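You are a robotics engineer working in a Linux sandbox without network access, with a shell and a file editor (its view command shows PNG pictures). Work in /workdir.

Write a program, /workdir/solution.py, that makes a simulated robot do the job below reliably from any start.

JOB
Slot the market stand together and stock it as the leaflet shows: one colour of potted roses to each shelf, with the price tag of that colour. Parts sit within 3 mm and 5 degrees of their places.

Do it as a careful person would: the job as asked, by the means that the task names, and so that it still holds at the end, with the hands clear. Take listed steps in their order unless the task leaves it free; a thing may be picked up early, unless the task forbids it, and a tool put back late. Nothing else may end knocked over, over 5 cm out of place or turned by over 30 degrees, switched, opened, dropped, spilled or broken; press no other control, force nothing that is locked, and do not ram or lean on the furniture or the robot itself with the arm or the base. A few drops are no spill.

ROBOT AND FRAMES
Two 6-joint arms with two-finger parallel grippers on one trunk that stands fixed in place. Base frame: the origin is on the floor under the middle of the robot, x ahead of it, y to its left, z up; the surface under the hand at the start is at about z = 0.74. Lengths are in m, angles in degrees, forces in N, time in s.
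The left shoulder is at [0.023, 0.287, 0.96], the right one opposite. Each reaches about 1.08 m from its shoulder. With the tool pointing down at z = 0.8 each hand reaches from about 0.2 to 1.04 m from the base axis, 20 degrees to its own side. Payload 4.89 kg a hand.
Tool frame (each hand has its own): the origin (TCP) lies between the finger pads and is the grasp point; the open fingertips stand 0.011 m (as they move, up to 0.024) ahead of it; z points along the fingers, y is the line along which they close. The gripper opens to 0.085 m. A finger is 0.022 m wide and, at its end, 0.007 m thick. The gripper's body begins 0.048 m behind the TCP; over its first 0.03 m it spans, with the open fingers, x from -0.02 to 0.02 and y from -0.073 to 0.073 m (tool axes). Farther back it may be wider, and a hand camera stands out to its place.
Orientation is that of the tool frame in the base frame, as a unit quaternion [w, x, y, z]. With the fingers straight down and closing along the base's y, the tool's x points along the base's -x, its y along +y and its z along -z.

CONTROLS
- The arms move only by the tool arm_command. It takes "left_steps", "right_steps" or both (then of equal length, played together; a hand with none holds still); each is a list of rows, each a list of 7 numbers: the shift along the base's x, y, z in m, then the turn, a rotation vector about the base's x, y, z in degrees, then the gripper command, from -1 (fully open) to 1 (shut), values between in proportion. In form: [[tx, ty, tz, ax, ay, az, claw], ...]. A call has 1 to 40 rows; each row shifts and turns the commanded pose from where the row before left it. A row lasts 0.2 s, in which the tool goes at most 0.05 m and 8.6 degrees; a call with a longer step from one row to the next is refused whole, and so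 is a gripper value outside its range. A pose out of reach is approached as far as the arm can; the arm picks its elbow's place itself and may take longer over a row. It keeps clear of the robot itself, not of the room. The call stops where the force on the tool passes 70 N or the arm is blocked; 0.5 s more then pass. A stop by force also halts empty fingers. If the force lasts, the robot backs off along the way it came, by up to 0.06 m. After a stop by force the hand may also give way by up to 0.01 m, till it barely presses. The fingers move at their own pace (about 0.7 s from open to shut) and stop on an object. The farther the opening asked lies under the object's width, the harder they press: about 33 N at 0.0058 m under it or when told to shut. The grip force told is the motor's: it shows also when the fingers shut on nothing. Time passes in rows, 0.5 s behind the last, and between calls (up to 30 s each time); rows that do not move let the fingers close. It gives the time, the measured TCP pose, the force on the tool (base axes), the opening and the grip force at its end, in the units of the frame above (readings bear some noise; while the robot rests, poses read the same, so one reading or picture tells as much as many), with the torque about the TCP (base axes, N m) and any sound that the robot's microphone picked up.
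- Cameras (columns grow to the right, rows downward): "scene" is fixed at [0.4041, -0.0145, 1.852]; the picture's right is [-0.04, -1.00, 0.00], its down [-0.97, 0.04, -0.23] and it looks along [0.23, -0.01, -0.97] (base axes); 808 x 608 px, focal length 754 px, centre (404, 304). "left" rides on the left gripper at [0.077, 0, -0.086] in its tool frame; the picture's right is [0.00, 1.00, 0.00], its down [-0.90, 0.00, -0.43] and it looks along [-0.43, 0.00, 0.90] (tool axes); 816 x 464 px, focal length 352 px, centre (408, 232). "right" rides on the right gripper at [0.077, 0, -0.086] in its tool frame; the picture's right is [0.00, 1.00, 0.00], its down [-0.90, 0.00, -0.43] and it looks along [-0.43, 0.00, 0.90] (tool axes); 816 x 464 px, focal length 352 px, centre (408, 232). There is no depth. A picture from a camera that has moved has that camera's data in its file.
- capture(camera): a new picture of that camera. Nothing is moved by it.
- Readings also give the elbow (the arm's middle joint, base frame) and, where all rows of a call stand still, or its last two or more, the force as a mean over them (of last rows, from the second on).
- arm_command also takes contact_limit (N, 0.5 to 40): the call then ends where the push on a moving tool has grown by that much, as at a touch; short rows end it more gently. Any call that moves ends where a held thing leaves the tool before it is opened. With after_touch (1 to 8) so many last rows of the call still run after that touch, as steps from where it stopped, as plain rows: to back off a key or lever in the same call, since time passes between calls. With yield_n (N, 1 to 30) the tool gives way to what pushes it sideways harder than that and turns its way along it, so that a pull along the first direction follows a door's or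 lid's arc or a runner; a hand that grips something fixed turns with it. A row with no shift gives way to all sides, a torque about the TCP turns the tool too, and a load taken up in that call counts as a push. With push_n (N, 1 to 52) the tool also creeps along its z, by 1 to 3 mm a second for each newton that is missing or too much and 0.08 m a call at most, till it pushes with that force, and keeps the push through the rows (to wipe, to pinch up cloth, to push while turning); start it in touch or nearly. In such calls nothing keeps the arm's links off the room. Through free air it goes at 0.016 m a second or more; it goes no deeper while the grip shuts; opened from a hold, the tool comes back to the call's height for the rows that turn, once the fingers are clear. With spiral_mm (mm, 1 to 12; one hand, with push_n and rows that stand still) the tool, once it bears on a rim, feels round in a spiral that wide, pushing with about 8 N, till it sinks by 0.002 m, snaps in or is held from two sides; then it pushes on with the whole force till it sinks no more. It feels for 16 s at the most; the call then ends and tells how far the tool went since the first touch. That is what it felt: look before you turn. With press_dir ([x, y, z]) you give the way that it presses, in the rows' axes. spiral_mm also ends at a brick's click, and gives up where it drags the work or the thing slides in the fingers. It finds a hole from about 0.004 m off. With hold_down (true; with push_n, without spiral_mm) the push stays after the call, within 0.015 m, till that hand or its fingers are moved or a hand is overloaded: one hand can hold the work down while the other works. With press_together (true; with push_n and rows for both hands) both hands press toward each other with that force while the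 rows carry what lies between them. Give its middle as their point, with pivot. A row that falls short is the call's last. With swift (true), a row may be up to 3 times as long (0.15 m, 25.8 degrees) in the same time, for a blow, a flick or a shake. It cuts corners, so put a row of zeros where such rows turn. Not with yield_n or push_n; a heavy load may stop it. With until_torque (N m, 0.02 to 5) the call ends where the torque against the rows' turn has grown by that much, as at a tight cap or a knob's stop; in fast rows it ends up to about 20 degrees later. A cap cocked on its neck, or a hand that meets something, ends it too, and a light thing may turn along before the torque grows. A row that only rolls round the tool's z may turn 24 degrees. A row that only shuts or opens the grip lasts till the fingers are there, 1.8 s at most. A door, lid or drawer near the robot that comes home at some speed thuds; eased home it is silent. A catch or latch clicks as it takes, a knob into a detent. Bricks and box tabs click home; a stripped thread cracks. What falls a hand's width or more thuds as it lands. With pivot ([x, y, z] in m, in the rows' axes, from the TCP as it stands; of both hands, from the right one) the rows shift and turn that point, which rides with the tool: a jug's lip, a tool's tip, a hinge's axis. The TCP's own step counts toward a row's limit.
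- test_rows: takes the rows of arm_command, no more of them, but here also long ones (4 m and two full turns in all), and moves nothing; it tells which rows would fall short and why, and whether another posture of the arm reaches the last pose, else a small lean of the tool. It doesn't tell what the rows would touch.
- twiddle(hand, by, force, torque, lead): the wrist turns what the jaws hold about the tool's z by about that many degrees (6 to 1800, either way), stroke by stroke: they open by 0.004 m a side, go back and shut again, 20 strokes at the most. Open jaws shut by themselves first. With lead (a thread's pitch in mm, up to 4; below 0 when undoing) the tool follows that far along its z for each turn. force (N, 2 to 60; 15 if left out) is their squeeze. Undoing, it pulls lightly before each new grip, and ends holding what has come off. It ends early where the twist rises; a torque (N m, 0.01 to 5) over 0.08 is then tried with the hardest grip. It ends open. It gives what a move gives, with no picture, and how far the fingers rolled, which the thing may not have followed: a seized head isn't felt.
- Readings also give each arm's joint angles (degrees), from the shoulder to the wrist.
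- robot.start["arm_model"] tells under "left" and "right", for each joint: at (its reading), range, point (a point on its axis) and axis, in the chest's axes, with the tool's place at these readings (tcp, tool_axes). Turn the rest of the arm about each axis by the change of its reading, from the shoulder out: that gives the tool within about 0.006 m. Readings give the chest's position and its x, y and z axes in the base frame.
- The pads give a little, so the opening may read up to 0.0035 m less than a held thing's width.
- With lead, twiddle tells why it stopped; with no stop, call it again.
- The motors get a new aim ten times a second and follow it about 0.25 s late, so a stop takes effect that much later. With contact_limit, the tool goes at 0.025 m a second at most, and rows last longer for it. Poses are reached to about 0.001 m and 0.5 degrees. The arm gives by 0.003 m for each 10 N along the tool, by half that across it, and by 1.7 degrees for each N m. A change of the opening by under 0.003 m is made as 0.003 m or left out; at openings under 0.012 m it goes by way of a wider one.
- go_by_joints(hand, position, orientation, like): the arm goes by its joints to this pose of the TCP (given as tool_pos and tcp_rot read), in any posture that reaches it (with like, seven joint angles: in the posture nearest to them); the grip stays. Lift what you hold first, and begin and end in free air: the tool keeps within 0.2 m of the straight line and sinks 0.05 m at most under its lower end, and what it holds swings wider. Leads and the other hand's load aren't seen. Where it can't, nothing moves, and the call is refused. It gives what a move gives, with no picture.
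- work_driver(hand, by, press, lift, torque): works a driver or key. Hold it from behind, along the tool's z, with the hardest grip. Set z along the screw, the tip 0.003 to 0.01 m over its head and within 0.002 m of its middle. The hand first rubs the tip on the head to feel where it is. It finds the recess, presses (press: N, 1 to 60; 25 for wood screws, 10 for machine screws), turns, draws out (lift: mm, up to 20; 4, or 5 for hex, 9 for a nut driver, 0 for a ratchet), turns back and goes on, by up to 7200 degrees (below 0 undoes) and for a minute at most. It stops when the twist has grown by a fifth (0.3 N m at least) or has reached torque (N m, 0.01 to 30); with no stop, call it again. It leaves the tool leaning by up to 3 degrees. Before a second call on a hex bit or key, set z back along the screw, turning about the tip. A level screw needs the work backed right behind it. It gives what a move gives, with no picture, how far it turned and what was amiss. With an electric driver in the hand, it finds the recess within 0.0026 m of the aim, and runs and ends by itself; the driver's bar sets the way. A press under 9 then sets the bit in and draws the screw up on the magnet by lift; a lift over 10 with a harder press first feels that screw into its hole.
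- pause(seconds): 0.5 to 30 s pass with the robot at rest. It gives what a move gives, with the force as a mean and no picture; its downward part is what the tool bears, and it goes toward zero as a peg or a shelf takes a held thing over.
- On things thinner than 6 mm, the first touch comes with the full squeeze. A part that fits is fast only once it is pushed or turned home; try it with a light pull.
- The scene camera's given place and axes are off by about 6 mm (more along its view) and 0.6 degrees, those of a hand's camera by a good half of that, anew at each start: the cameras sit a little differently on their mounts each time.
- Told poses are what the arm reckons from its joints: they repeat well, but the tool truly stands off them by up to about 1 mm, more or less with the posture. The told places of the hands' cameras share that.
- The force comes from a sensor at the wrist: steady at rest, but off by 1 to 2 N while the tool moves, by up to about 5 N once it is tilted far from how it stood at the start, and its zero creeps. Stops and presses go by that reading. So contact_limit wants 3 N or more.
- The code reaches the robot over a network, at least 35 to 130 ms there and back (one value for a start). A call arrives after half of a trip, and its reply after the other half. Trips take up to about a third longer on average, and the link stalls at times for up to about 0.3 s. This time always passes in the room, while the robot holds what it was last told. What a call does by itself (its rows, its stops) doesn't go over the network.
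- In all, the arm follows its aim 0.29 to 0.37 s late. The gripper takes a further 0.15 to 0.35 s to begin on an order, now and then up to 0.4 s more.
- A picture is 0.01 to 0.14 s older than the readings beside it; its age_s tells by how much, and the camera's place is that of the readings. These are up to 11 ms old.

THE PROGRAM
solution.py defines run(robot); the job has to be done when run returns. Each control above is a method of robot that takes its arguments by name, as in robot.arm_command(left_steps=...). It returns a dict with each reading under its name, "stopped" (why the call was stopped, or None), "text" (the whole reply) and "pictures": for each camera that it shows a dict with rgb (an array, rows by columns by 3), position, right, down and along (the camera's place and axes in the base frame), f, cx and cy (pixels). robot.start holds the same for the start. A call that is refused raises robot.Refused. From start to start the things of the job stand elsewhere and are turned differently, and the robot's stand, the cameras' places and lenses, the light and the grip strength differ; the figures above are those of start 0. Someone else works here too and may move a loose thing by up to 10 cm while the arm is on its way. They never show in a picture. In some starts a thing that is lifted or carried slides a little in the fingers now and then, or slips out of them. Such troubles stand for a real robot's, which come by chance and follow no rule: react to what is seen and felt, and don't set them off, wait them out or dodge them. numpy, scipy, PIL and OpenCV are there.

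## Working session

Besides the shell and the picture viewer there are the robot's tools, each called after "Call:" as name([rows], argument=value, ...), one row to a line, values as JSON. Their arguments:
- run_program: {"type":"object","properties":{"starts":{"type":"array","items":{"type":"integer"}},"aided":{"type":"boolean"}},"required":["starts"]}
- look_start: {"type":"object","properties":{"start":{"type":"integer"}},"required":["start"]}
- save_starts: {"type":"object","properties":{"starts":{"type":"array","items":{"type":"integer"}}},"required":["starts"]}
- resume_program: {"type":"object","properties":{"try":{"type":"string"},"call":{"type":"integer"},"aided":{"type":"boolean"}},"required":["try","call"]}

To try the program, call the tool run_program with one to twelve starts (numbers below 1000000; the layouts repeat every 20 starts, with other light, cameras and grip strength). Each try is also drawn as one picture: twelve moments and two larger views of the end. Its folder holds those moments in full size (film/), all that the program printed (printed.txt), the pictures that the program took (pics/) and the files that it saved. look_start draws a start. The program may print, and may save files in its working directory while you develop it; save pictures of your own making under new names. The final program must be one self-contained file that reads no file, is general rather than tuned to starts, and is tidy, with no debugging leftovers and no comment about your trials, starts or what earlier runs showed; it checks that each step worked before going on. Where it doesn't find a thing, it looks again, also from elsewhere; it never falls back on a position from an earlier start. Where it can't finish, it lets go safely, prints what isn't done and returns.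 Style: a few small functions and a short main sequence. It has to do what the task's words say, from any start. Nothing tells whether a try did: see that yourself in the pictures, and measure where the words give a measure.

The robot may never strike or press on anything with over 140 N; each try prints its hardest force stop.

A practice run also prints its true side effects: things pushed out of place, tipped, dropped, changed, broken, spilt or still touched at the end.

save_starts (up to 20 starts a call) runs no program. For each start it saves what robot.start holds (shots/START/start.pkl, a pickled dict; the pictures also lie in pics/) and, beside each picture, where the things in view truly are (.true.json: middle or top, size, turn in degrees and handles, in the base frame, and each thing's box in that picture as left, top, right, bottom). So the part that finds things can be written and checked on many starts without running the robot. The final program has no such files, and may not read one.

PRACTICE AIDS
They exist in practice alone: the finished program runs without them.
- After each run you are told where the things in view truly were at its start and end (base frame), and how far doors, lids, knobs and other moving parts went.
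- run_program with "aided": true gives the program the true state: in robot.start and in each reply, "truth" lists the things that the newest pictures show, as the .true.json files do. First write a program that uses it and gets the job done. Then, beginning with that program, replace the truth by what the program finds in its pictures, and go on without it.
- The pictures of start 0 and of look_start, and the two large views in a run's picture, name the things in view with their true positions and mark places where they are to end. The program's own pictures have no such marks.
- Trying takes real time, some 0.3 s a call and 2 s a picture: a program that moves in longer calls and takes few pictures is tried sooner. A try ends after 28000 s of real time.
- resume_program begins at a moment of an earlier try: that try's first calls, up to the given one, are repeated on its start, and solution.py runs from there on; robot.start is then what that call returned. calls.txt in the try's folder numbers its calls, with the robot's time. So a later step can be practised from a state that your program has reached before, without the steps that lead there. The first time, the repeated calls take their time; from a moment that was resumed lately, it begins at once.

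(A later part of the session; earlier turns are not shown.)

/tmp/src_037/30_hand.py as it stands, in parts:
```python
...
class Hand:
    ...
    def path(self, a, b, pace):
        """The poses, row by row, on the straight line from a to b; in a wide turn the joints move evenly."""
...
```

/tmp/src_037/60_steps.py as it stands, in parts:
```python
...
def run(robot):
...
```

View /workdir/dev/v.png

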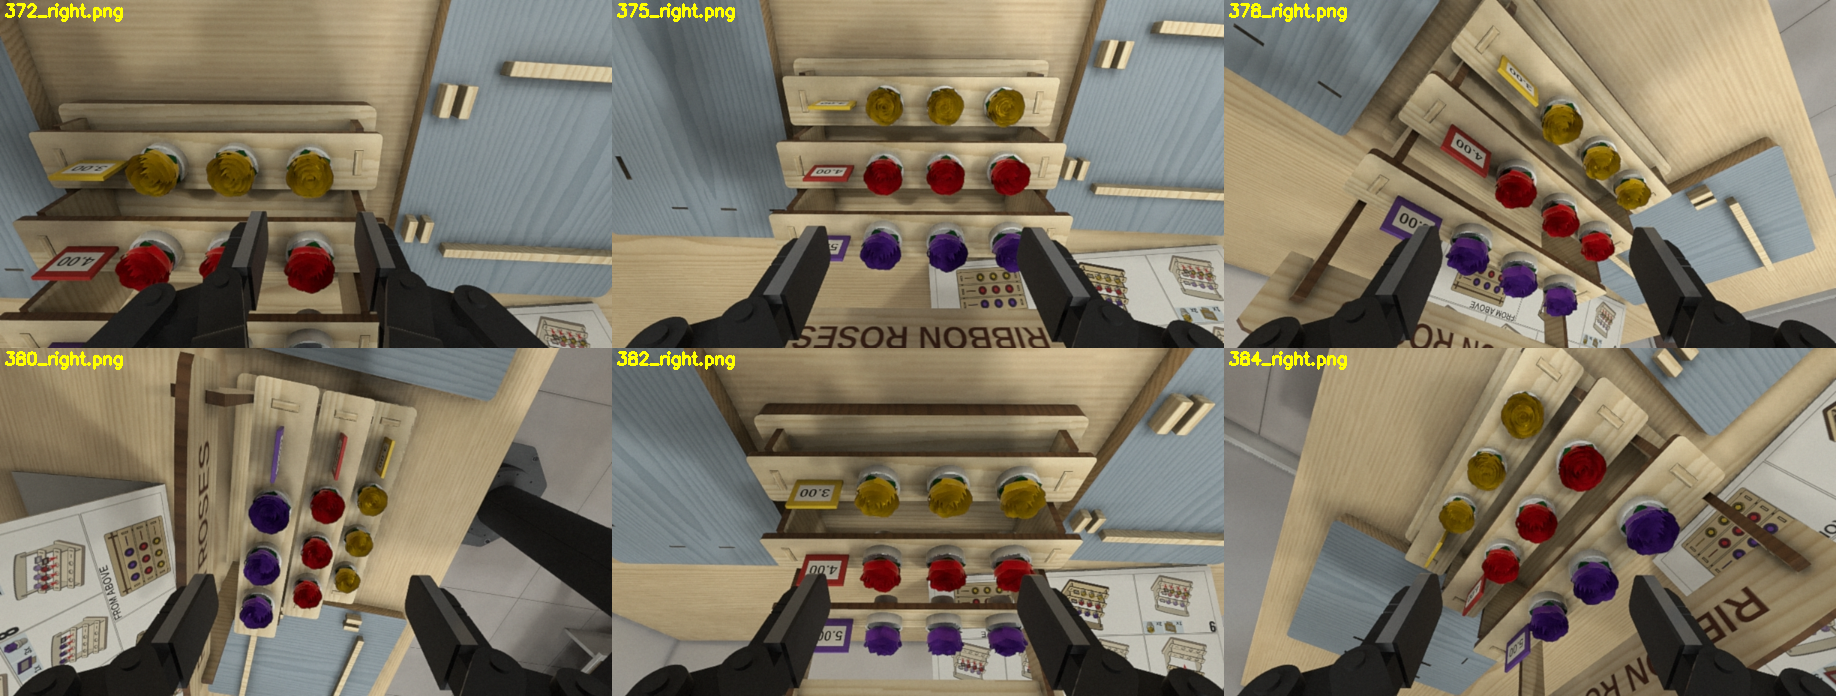

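```bash
cd /workdir && sed -n 1395,1676p solution.py
```

```text
        room.vacant[TAG] += [pose @ at(0, y, 0, spin=90) for y in FOOT_SLOT_Y]
        room.vacant[ROSE].append(shift(*pose[:3, 3] + 0.022 * unit(room.stand[:3, 3] - pose[:3, 3])))
    elif kind.shape is not TAG:
        room.vacant[kind.shape].append(pose)


def sight_load(hand, view):
    """Take from a view how the held thing sits in the fingers."""
    held = hand.load.in_hand(view, hand.held)
    if held is None:
        raise Trouble('it is not seen in the fingers')
    hand.held = held


def lay_down(room, hand, goal):
    """Set the held thing down at a pose on the tray."""
    kind, view = hand.load, room.look_from(hand, raised(goal @ inv(hand.held), 0.035))
    with contextlib.suppress(Trouble):
        sight_load(hand, view)
    with contextlib.suppress(Trouble):
        insert(hand, goal @ inv(hand.held))
    hand.release()
    room.loose[kind].append(goal)


def rearrange(room, kind, poses, worth):
    """Move a thing that is hard to take to a free place: upright, or else lying handily. Tells whether it did."""
    places = room.vacant[kind.shape]
    for pose in sorted(poses, key=lambda T: laid_out(kind, T)):
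        cloud = room.cloud(but=pose)
        gaps = [cloud.query(middle(kind.shape, T))[0] for T in places]
        free = [places[k] for k in np.argsort(gaps)[-4:] if gaps[k] > 0.03]
        if not free or laid_out(kind, pose) and any(distance(pose[:3, 3], T[:3, 3]) < 5 * MM for T in places):
            continue
        upright = [T @ twin for T in free for twin in kind.twins]
        choice = plan(room, kind, [pose], upright, kind.regrasps)
        if choice.cost > HARD:
            lying = (T @ rest for rest in kind.lying for T in ([room.stand @ at(20)] if kind is SIDE_BOARD else free))
            handy = (T for T in lying if plan(room, kind, [T], upright, kind.regrasps).cost < HARD - 2)
            detour = plan(room, kind, [pose], list(itertools.islice(handy, 4)), kind.regrasps)
            choice = detour if detour.cost < choice.cost else choice
        if choice.cost < worth:
            lay_down(room, pick(room, kind, choice), choice.goal)
            return True
    return False


def meeting(giver, taker):
    """The giver's pose, tilted inward high over the table, in which the taker gets at the held thing most easily."""
    def ease(T):
        target = T @ giver.held @ taker.grasp.pose
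        return min(giver.ease(T), taker.ease(target), taker.ease(target @ at(z=-110))) if target[2, 2] < 0 else -99

    return max((shift(0.58, 0, 1.11) @ turn('xz', (-45 * giver.side, yaw)) @ DOWN @ at(spin=spin)
                for yaw in (0, -12, 12, -25, 25) for spin in (0, 180)), key=ease)


def hand_over(room, giver):
    """Pass the sign, picked up by its edges, to the other hand, which takes it by its faces. Returns that hand."""
    kind, taker = giver.load, room.other(giver)
    taker.grasp = kind.grasps[0]
    view = room.look_from(giver, meeting(giver, taker))
    with contextlib.suppress(Trouble):
        sight_load(giver, view)
    pose = giver.pose @ giver.held
    target = pose @ taker.grasp.pose
    taker.grip(taker.grasp.opening, wait=False)
    stopped = taker.go(target @ at(z=-110)) or taker.go(target @ at(z=-40), target, pace=0.005, contact_limit=5)
    if stopped or not taker.seize(kind, pose):
        taker.go(target @ at(z=-110))
        raise Trouble('the other hand did not get hold of it')
    taker.origin = room.vacant[SIGN][0]
    giver.release()
    giver.go(giver.aim @ at(z=-60))
    return taker


def by_stand(room, spot):
    return distance(spot[:2], room.stand[:2, 3]) < 0.17


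def fetch(room, kind, goal):
    """Take a thing for this goal; one that may lie on the stand or on others comes first. Returns the hand."""
    if not room.loose[kind]:
        room.seek([kind])
    if not room.loose[kind]:
        raise Trouble('it is not to be seen')
    for moves_left in reversed(range(6)):
        poses = [T for T in room.loose[kind] if by_stand(room, middle(kind.shape, T))
                 or kind.colour == 'wood' and not laid_out(kind, T)] or room.loose[kind]
        choice = plan(room, kind, poses, [goal], kind.grasps)
        if choice.cost < HARD or not moves_left or not (
                rearrange(room, kind, room.loose[kind], HARD + 3) or rearrange(room, kind, poses, choice.cost - 3)):
            break
    if choice.hand is None and kind is SIGN_BOARD and room.vacant[SIGN]:
        aloft = shift(*(0.6, 0, 1.05) - poses[0][:3, 3]) @ poses[0]
        choice = plan(room, kind, poses, [aloft @ twin for twin in kind.twins], kind.regrasps)
    if choice.hand is None:
        room.forget(kind, spot := middle(kind.shape, poses[-1]), MM)
        raise Trouble('it is out of reach', spot)
    hand = pick(room, kind, choice)
    return hand if choice.goal is goal else hand_over(room, hand)


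def line_up(room, hand, place):
    """Look at the held thing and the stand in one picture. Returns the tool's pose with the thing in its place."""
    kind, seat = hand.load, room.stand @ place @ inv(hand.held)
    if hand.chain.solve(raised(seat, early(hand.grasp, hand.held))) is None:
        raise Trouble('its place is out of reach with this grasp')
    view = room.look_from(hand, lookout(kind, seat))
    sight_load(hand, view)
    if early(hand.grasp, hand.held) > kind.depth * 0.75:
        raise Trouble('it sits too deep in the fingers')
    room.sight_stand([view], (kind.shape, view.tool @ hand.held))
    if kind is SIDE_BOARD:
        gauge(room, hand, place)
    return room.stand @ place @ inv(hand.held)


def gauge(room, hand, place):
    """Touch the foot beside its slots with the held side: seen edge on, it may have slid down unnoticed."""
    beside = raised(room.stand @ shift(*0.9 * place[:3, 3]) @ inv(hand.held), hand.load.depth)
    hand.go(at_height(beside, hand.aim[2, 3]))
    hand.go(raised(beside, -5 * MM), pace=0.004, contact_limit=4)
    slid = hand.pose[2, 3] - beside[2, 3]
    if abs(slid) > 2 * MM:
        hand.held = inv(hand.pose) @ raised(hand.pose @ hand.held, -slid)
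    hand.go(raised(hand.aim, 9 * MM))


def hover(hand, pose):
    """Come down to a pose close over a seat, and correct the arm until it reads right there."""
    way = at_height(pose, hand.aim[2, 3] - 3 * MM), pose
    for _ in range(3):
        if hand.go(*way, pace=0.005, contact_limit=5):
            raise Trouble('it met something on the way down')
        if distance(hand.pose[:2, 3], pose[:2, 3]) < 0.6 * MM:
            return
        hand.aim, way = shift(*(hand.pose - hand.aim)[:3, 3]) @ hand.aim, [pose]


def sink(hand, *targets, **options):
    """Take the held thing down through these poses. One that can swing in the fingers is then looked at."""
    hand.go(*targets, **options)
    if hand.load.swings:
        seen = hand.load.in_hand(hand.look(), hand.held)
        if seen is None or distance(seen[:3, 3], hand.held[:3, 3]) > 2 * MM:
            raise Trouble('it has shifted in the fingers')
    return hand.pose[2, 3]


def insert(hand, seat):
    """Lower the held thing into its seat. Where it catches, try round about with light taps for the way in."""
    kind, stop = hand.load, early(hand.grasp, hand.held)
    z, home = np.inf, seat[2, 3] + max(kind.slack, min(stop + 1.5 * MM, kind.depth - 2.2 * MM))
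    hover(hand, raised(seat, kind.depth + 4 * MM))
    for _ in range(5):
        z = rim = min(z, sink(hand, raised(seat, stop or -1.5 * MM), pace=0.0025, contact_limit=4))
        for x, y in RINGS:
            if z >= home:
                over = at_height(shift(x, y) @ seat, rim + 1.3 * MM)
                z = sink(hand, at_height(hand.aim, over[2, 3]), over, raised(over, -3.7 * MM))
            if z < home:
                return
            if z < rim - 1.1 * MM:
                seat = shift(x, y) @ seat
                break
            rim = max(rim, z)
        else:
            break
    raise Trouble('it does not go in')


def put(room, hand, place):
    """Bring the held thing into its place and let go; after a miss, look again."""
    for tries_left in reversed(range(4)):
        try:
            insert(hand, line_up(room, hand, place))
            return hand.release()
        except Trouble as trouble:
            if not (hand.load and tries_left):
                raise
            if trouble.spot is not None:
                room.sight_stand(room.circle(trouble.spot))


def verify(room, kind, place, views, within=3 * MM):
    """Count a step as done if the views show the thing in its place. One that sits badly there is noted as loose."""
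    room.sight_stand(views, (kind.shape, room.stand @ place))
    goal = room.stand @ place
    room.forget(kind, middle(kind.shape, goal), 0.02)
    seen = kind.over_seat(views, goal, room.things())
    if seen is not None and distance(apply(seen, kind.marks), apply(goal, kind.marks)).max() < within:
        room.built.append((kind, place))
        return True
    if seen is not None and kind not in ROSES.values():
        room.loose[kind].append(seen)
    return False


def check(room, kind, hand, place):
    """Look at the thing just set in."""
    goal = room.stand @ place
    if kind.colour == 'wood':
        target = shift(*room.stand[:2, 3], goal[2, 3] + 0.15 + 0.08 * (kind is SIDE_BOARD)) @ turn('y', 10) @ DOWN
    else:
        target = raised(hand.aim, 0.04)
    if not verify(room, kind, place, [room.look_from(hand, target)]):
        room.note(kind, [raised(goal, kind.depth / 2)])  # for the hands to keep clear of, till it is looked at again
        raise Trouble('it does not sit in its place', middle(kind.shape, goal))


def recover(room, kind, place, spot):
    """After a mishap, put back what is held and look at the spot: the thing may even be in its place."""
    for hand in room.hands:
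        if hand.load:
            spot = middle(hand.load.shape, hand.origin)
            lay_down(room, hand, hand.origin)
            room.forget(kind, spot, MM)
    if spot is not None:
        views = room.circle(spot)
        if by_stand(room, spot):
            verify(room, kind, place, views)
        room.rescan(views, spot, [kind])
        room.seek([kind])


def set_in(room, kind, place):
    """Do one step of the leaflet, trying again after a mishap. Tells whether it is done."""
    spot = None
    for tries_left in reversed(range(6)):
        try:
            recover(room, kind, place, spot)
            if tries_left and not room.filled(place):
                hand = fetch(room, kind, room.stand @ place)
                put(room, hand, place)
                check(room, kind, hand, place)
            break
        except Trouble as trouble:
            print(f'{kind.name}: {trouble}')
            spot = None if room.filled(place) else trouble.spot
    return room.filled(place)


def review(room):
    """Look at the stand from all round, farther off, and take off the list whatever is no longer in its place."""
    views = room.circle(room.stand[:3, 3])
    for kind, place in room.built[len(FRAME):]:
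        room.built = [step for step in room.built if step[1] is not place]
        verify(room, kind, place, views, within=5 * MM)


def stock(room):
    """Set in the roses and tags, look the stand over, and make good what is then amiss."""
    for _ in range(2):
        if steps := room.undone():
            for kind, place in steps:
                set_in(room, kind, place)
            review(room)


def withdraw(room):
    """Set down anything still held, take the hands clear and tell what is not done."""
    for hand in room.hands:
        with contextlib.suppress(Trouble, room.robot.Refused):
            if hand.load:
                hand.go(at_height(hand.aim, TRAY), pace=0.005, contact_limit=4)
                hand.release()
            room.park(hand)
    for kind, _ in room.undone():
        print('not done:', kind.name)


def run(robot):
    room = Room(robot)
    try:
        room.explore()
        if all(set_in(room, kind, place) for kind, place in FRAME):
            stock(room)
    except (Trouble, robot.Refused) as trouble:
        print('stopped:', trouble)
    withdraw(room)
```

```bash
cd /workdir && python - <<'E'
import glob,cv2,numpy as np,os
def sheet(run,names,out):
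    ims=[]
    for n in names:
        p=glob.glob(f'runs/{run}/pics/{n:03d}_*.png')[0]
        im=cv2.resize(cv2.imread(p),(510,290),interpolation=cv2.INTER_AREA); cv2.putText(im,run[-3:]+' '+os.path.basename(p),(4,16),0,0.55,(0,255,255),2); ims.append(im)
    cv2.imwrite(out,np.vstack([np.hstack(ims[i:i+3]) for i in range(0,len(ims),3)]))
sheet('038_start312',[117,122,131,136,138,143,147,152,159],'dev/v_a.png')
sheet('038_start316',[302,308,310,314,319,325,327,333,336,339,345,349,354,357,361],'dev/v_b.png')
E
```

```text
(no output)
```

View /workdir/dev/v_a.png

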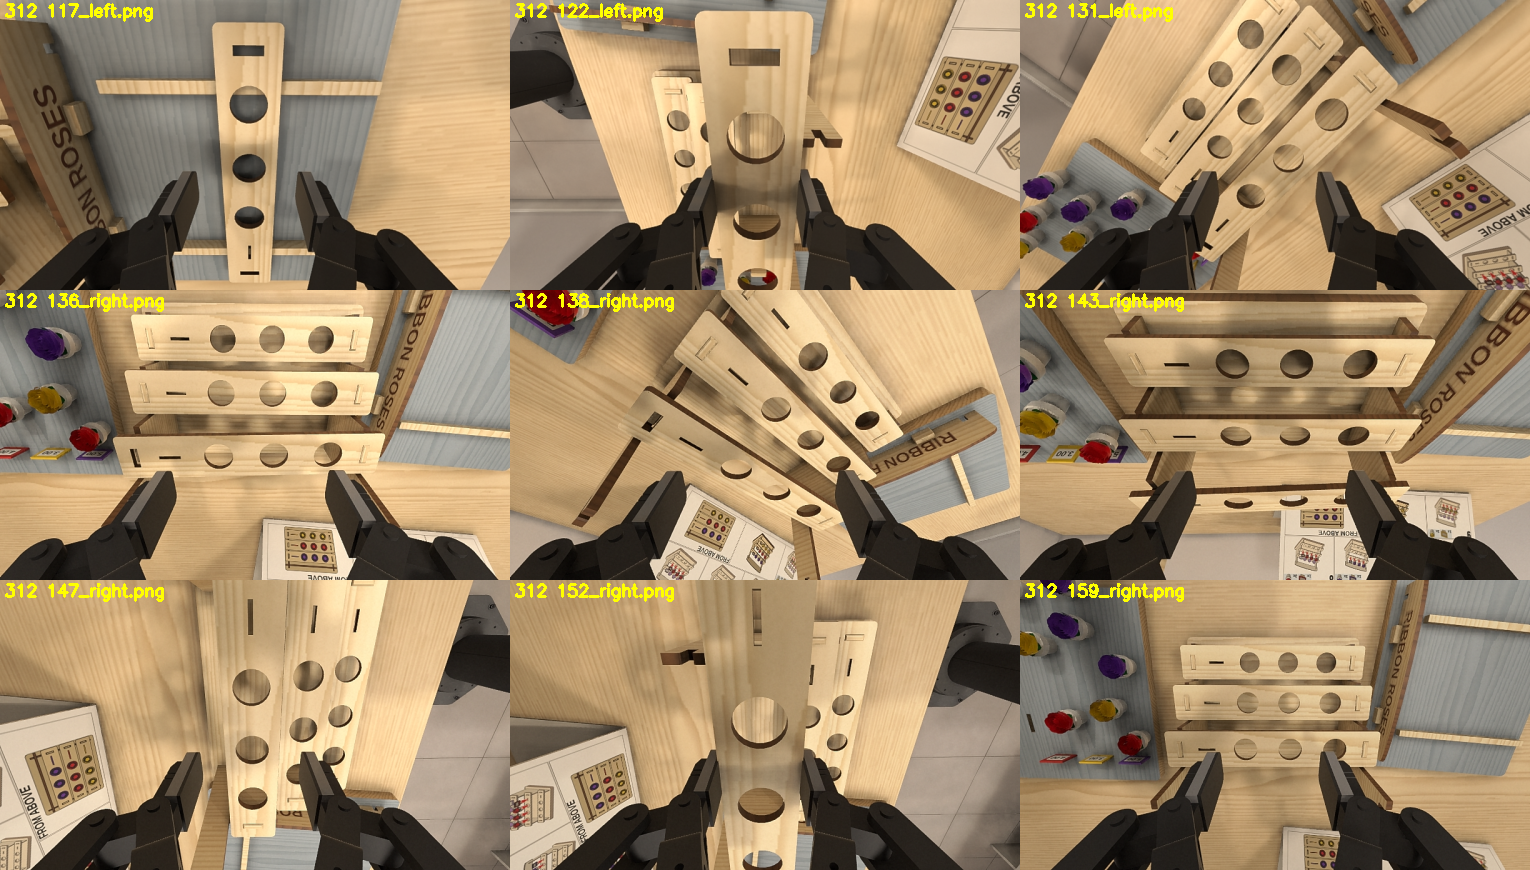

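View /workdir/dev/v_b.png

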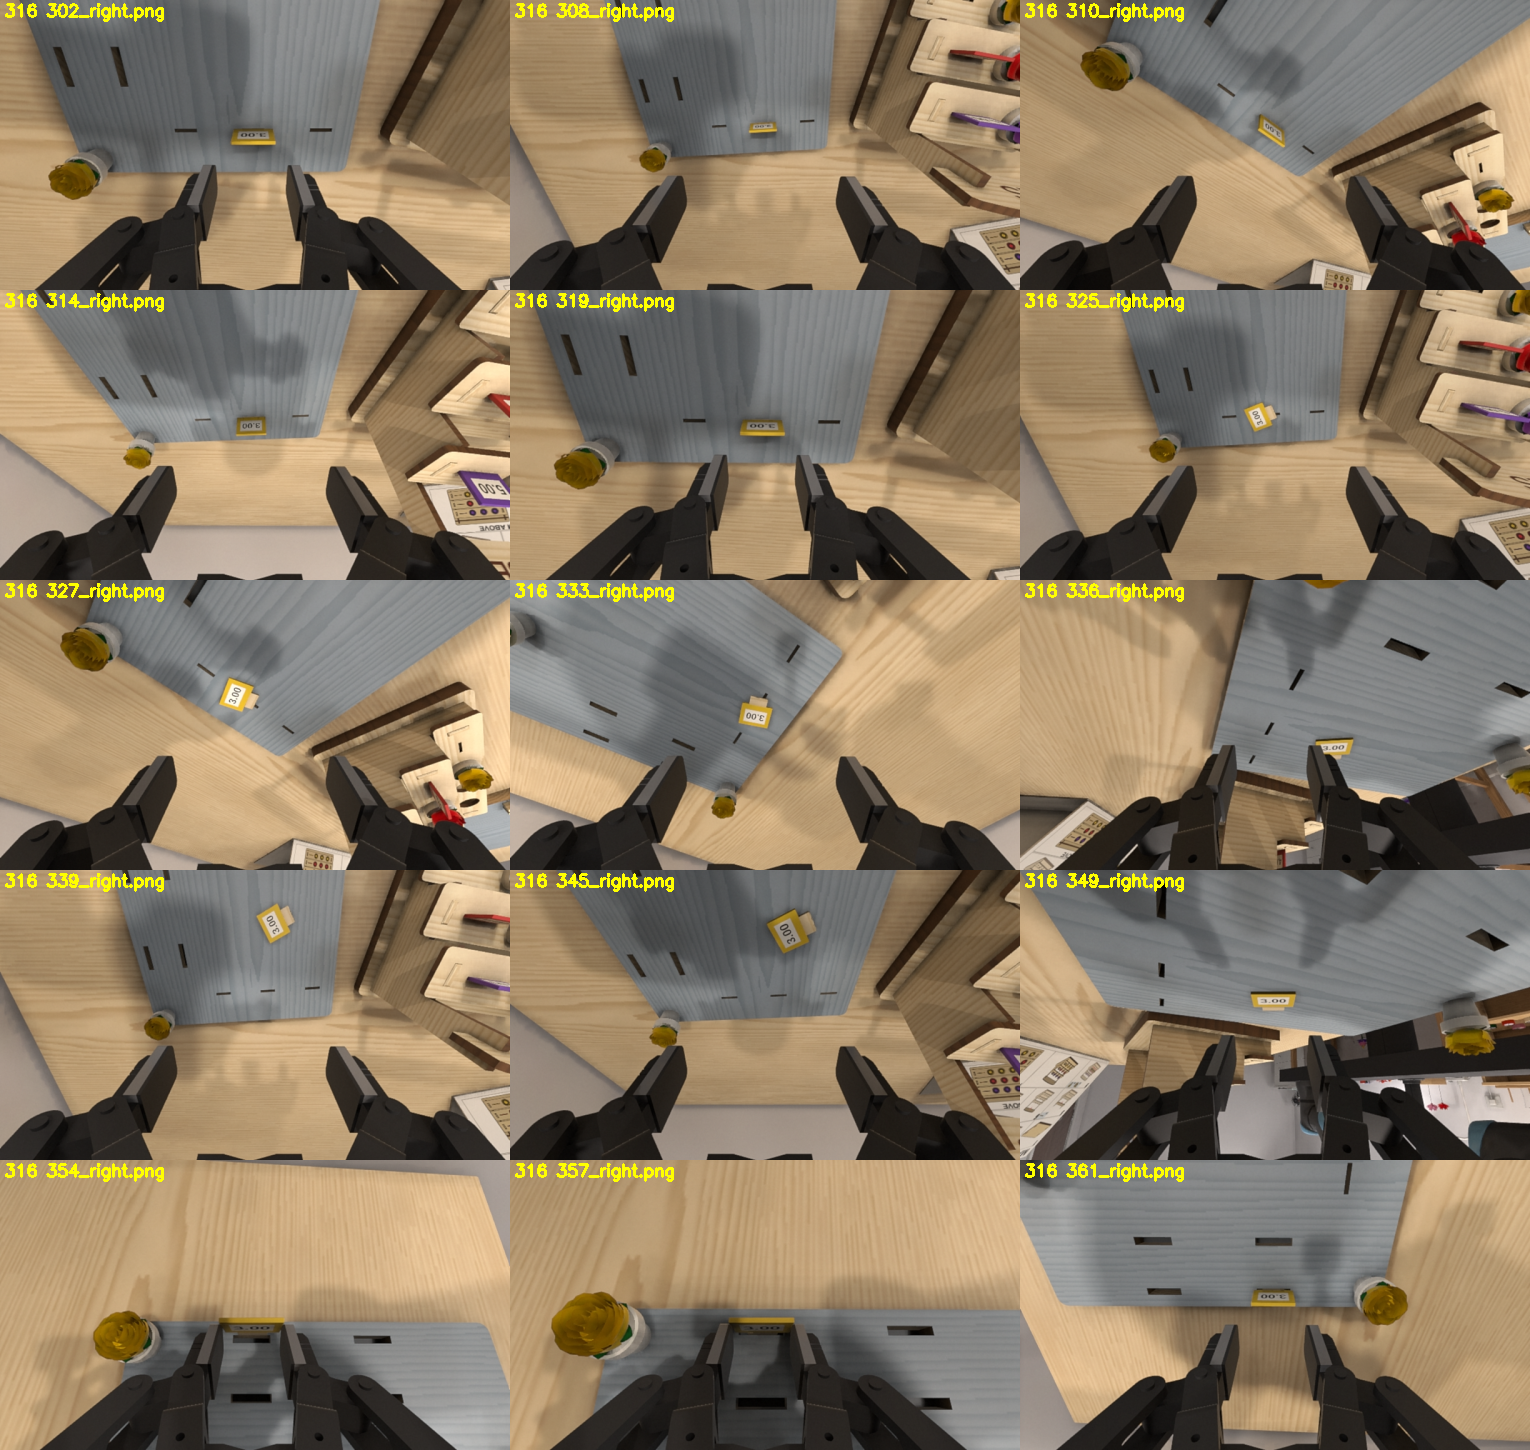

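```bash
cd /workdir && cmp solution.py runs/038_start338/solution.py && cmp solution.py runs/037_start300/solution.py && echo "same as tried"; python -m py_compile solution.py && echo compiles; grep -nE "open\(|imread|imwrite|pickle|json|truth|\.save|np\.load|debug|trial|earlier run|start [0-9]" solution.py; grep -nE "^(import|from) " solution.py; grep -n "print(" solution.py; awk 'length>120' solution.py | wc -l; grep -l "not done\|stopped" runs/03[78]_*/printed.txt; grep -c . runs/03[78]_*/printed.txt | grep -v ":0"
```

```text
same as tried
compiles
1:import contextlib
2:import itertools
3:from collections import namedtuple
5:import cv2
6:import numpy as np
7:from scipy.spatial import cKDTree
8:from scipy.spatial.transform import Rotation
1634:            print(f'{kind.name}: {trouble}')
1665:        print('not done:', kind.name)
1675:        print('stopped:', trouble)
0
runs/037_start308/printed.txt:1
runs/038_start311/printed.txt:1
runs/038_start312/printed.txt:2
runs/038_start316/printed.txt:3
runs/038_start320/printed.txt:1
runs/038_start338/printed.txt:1
```

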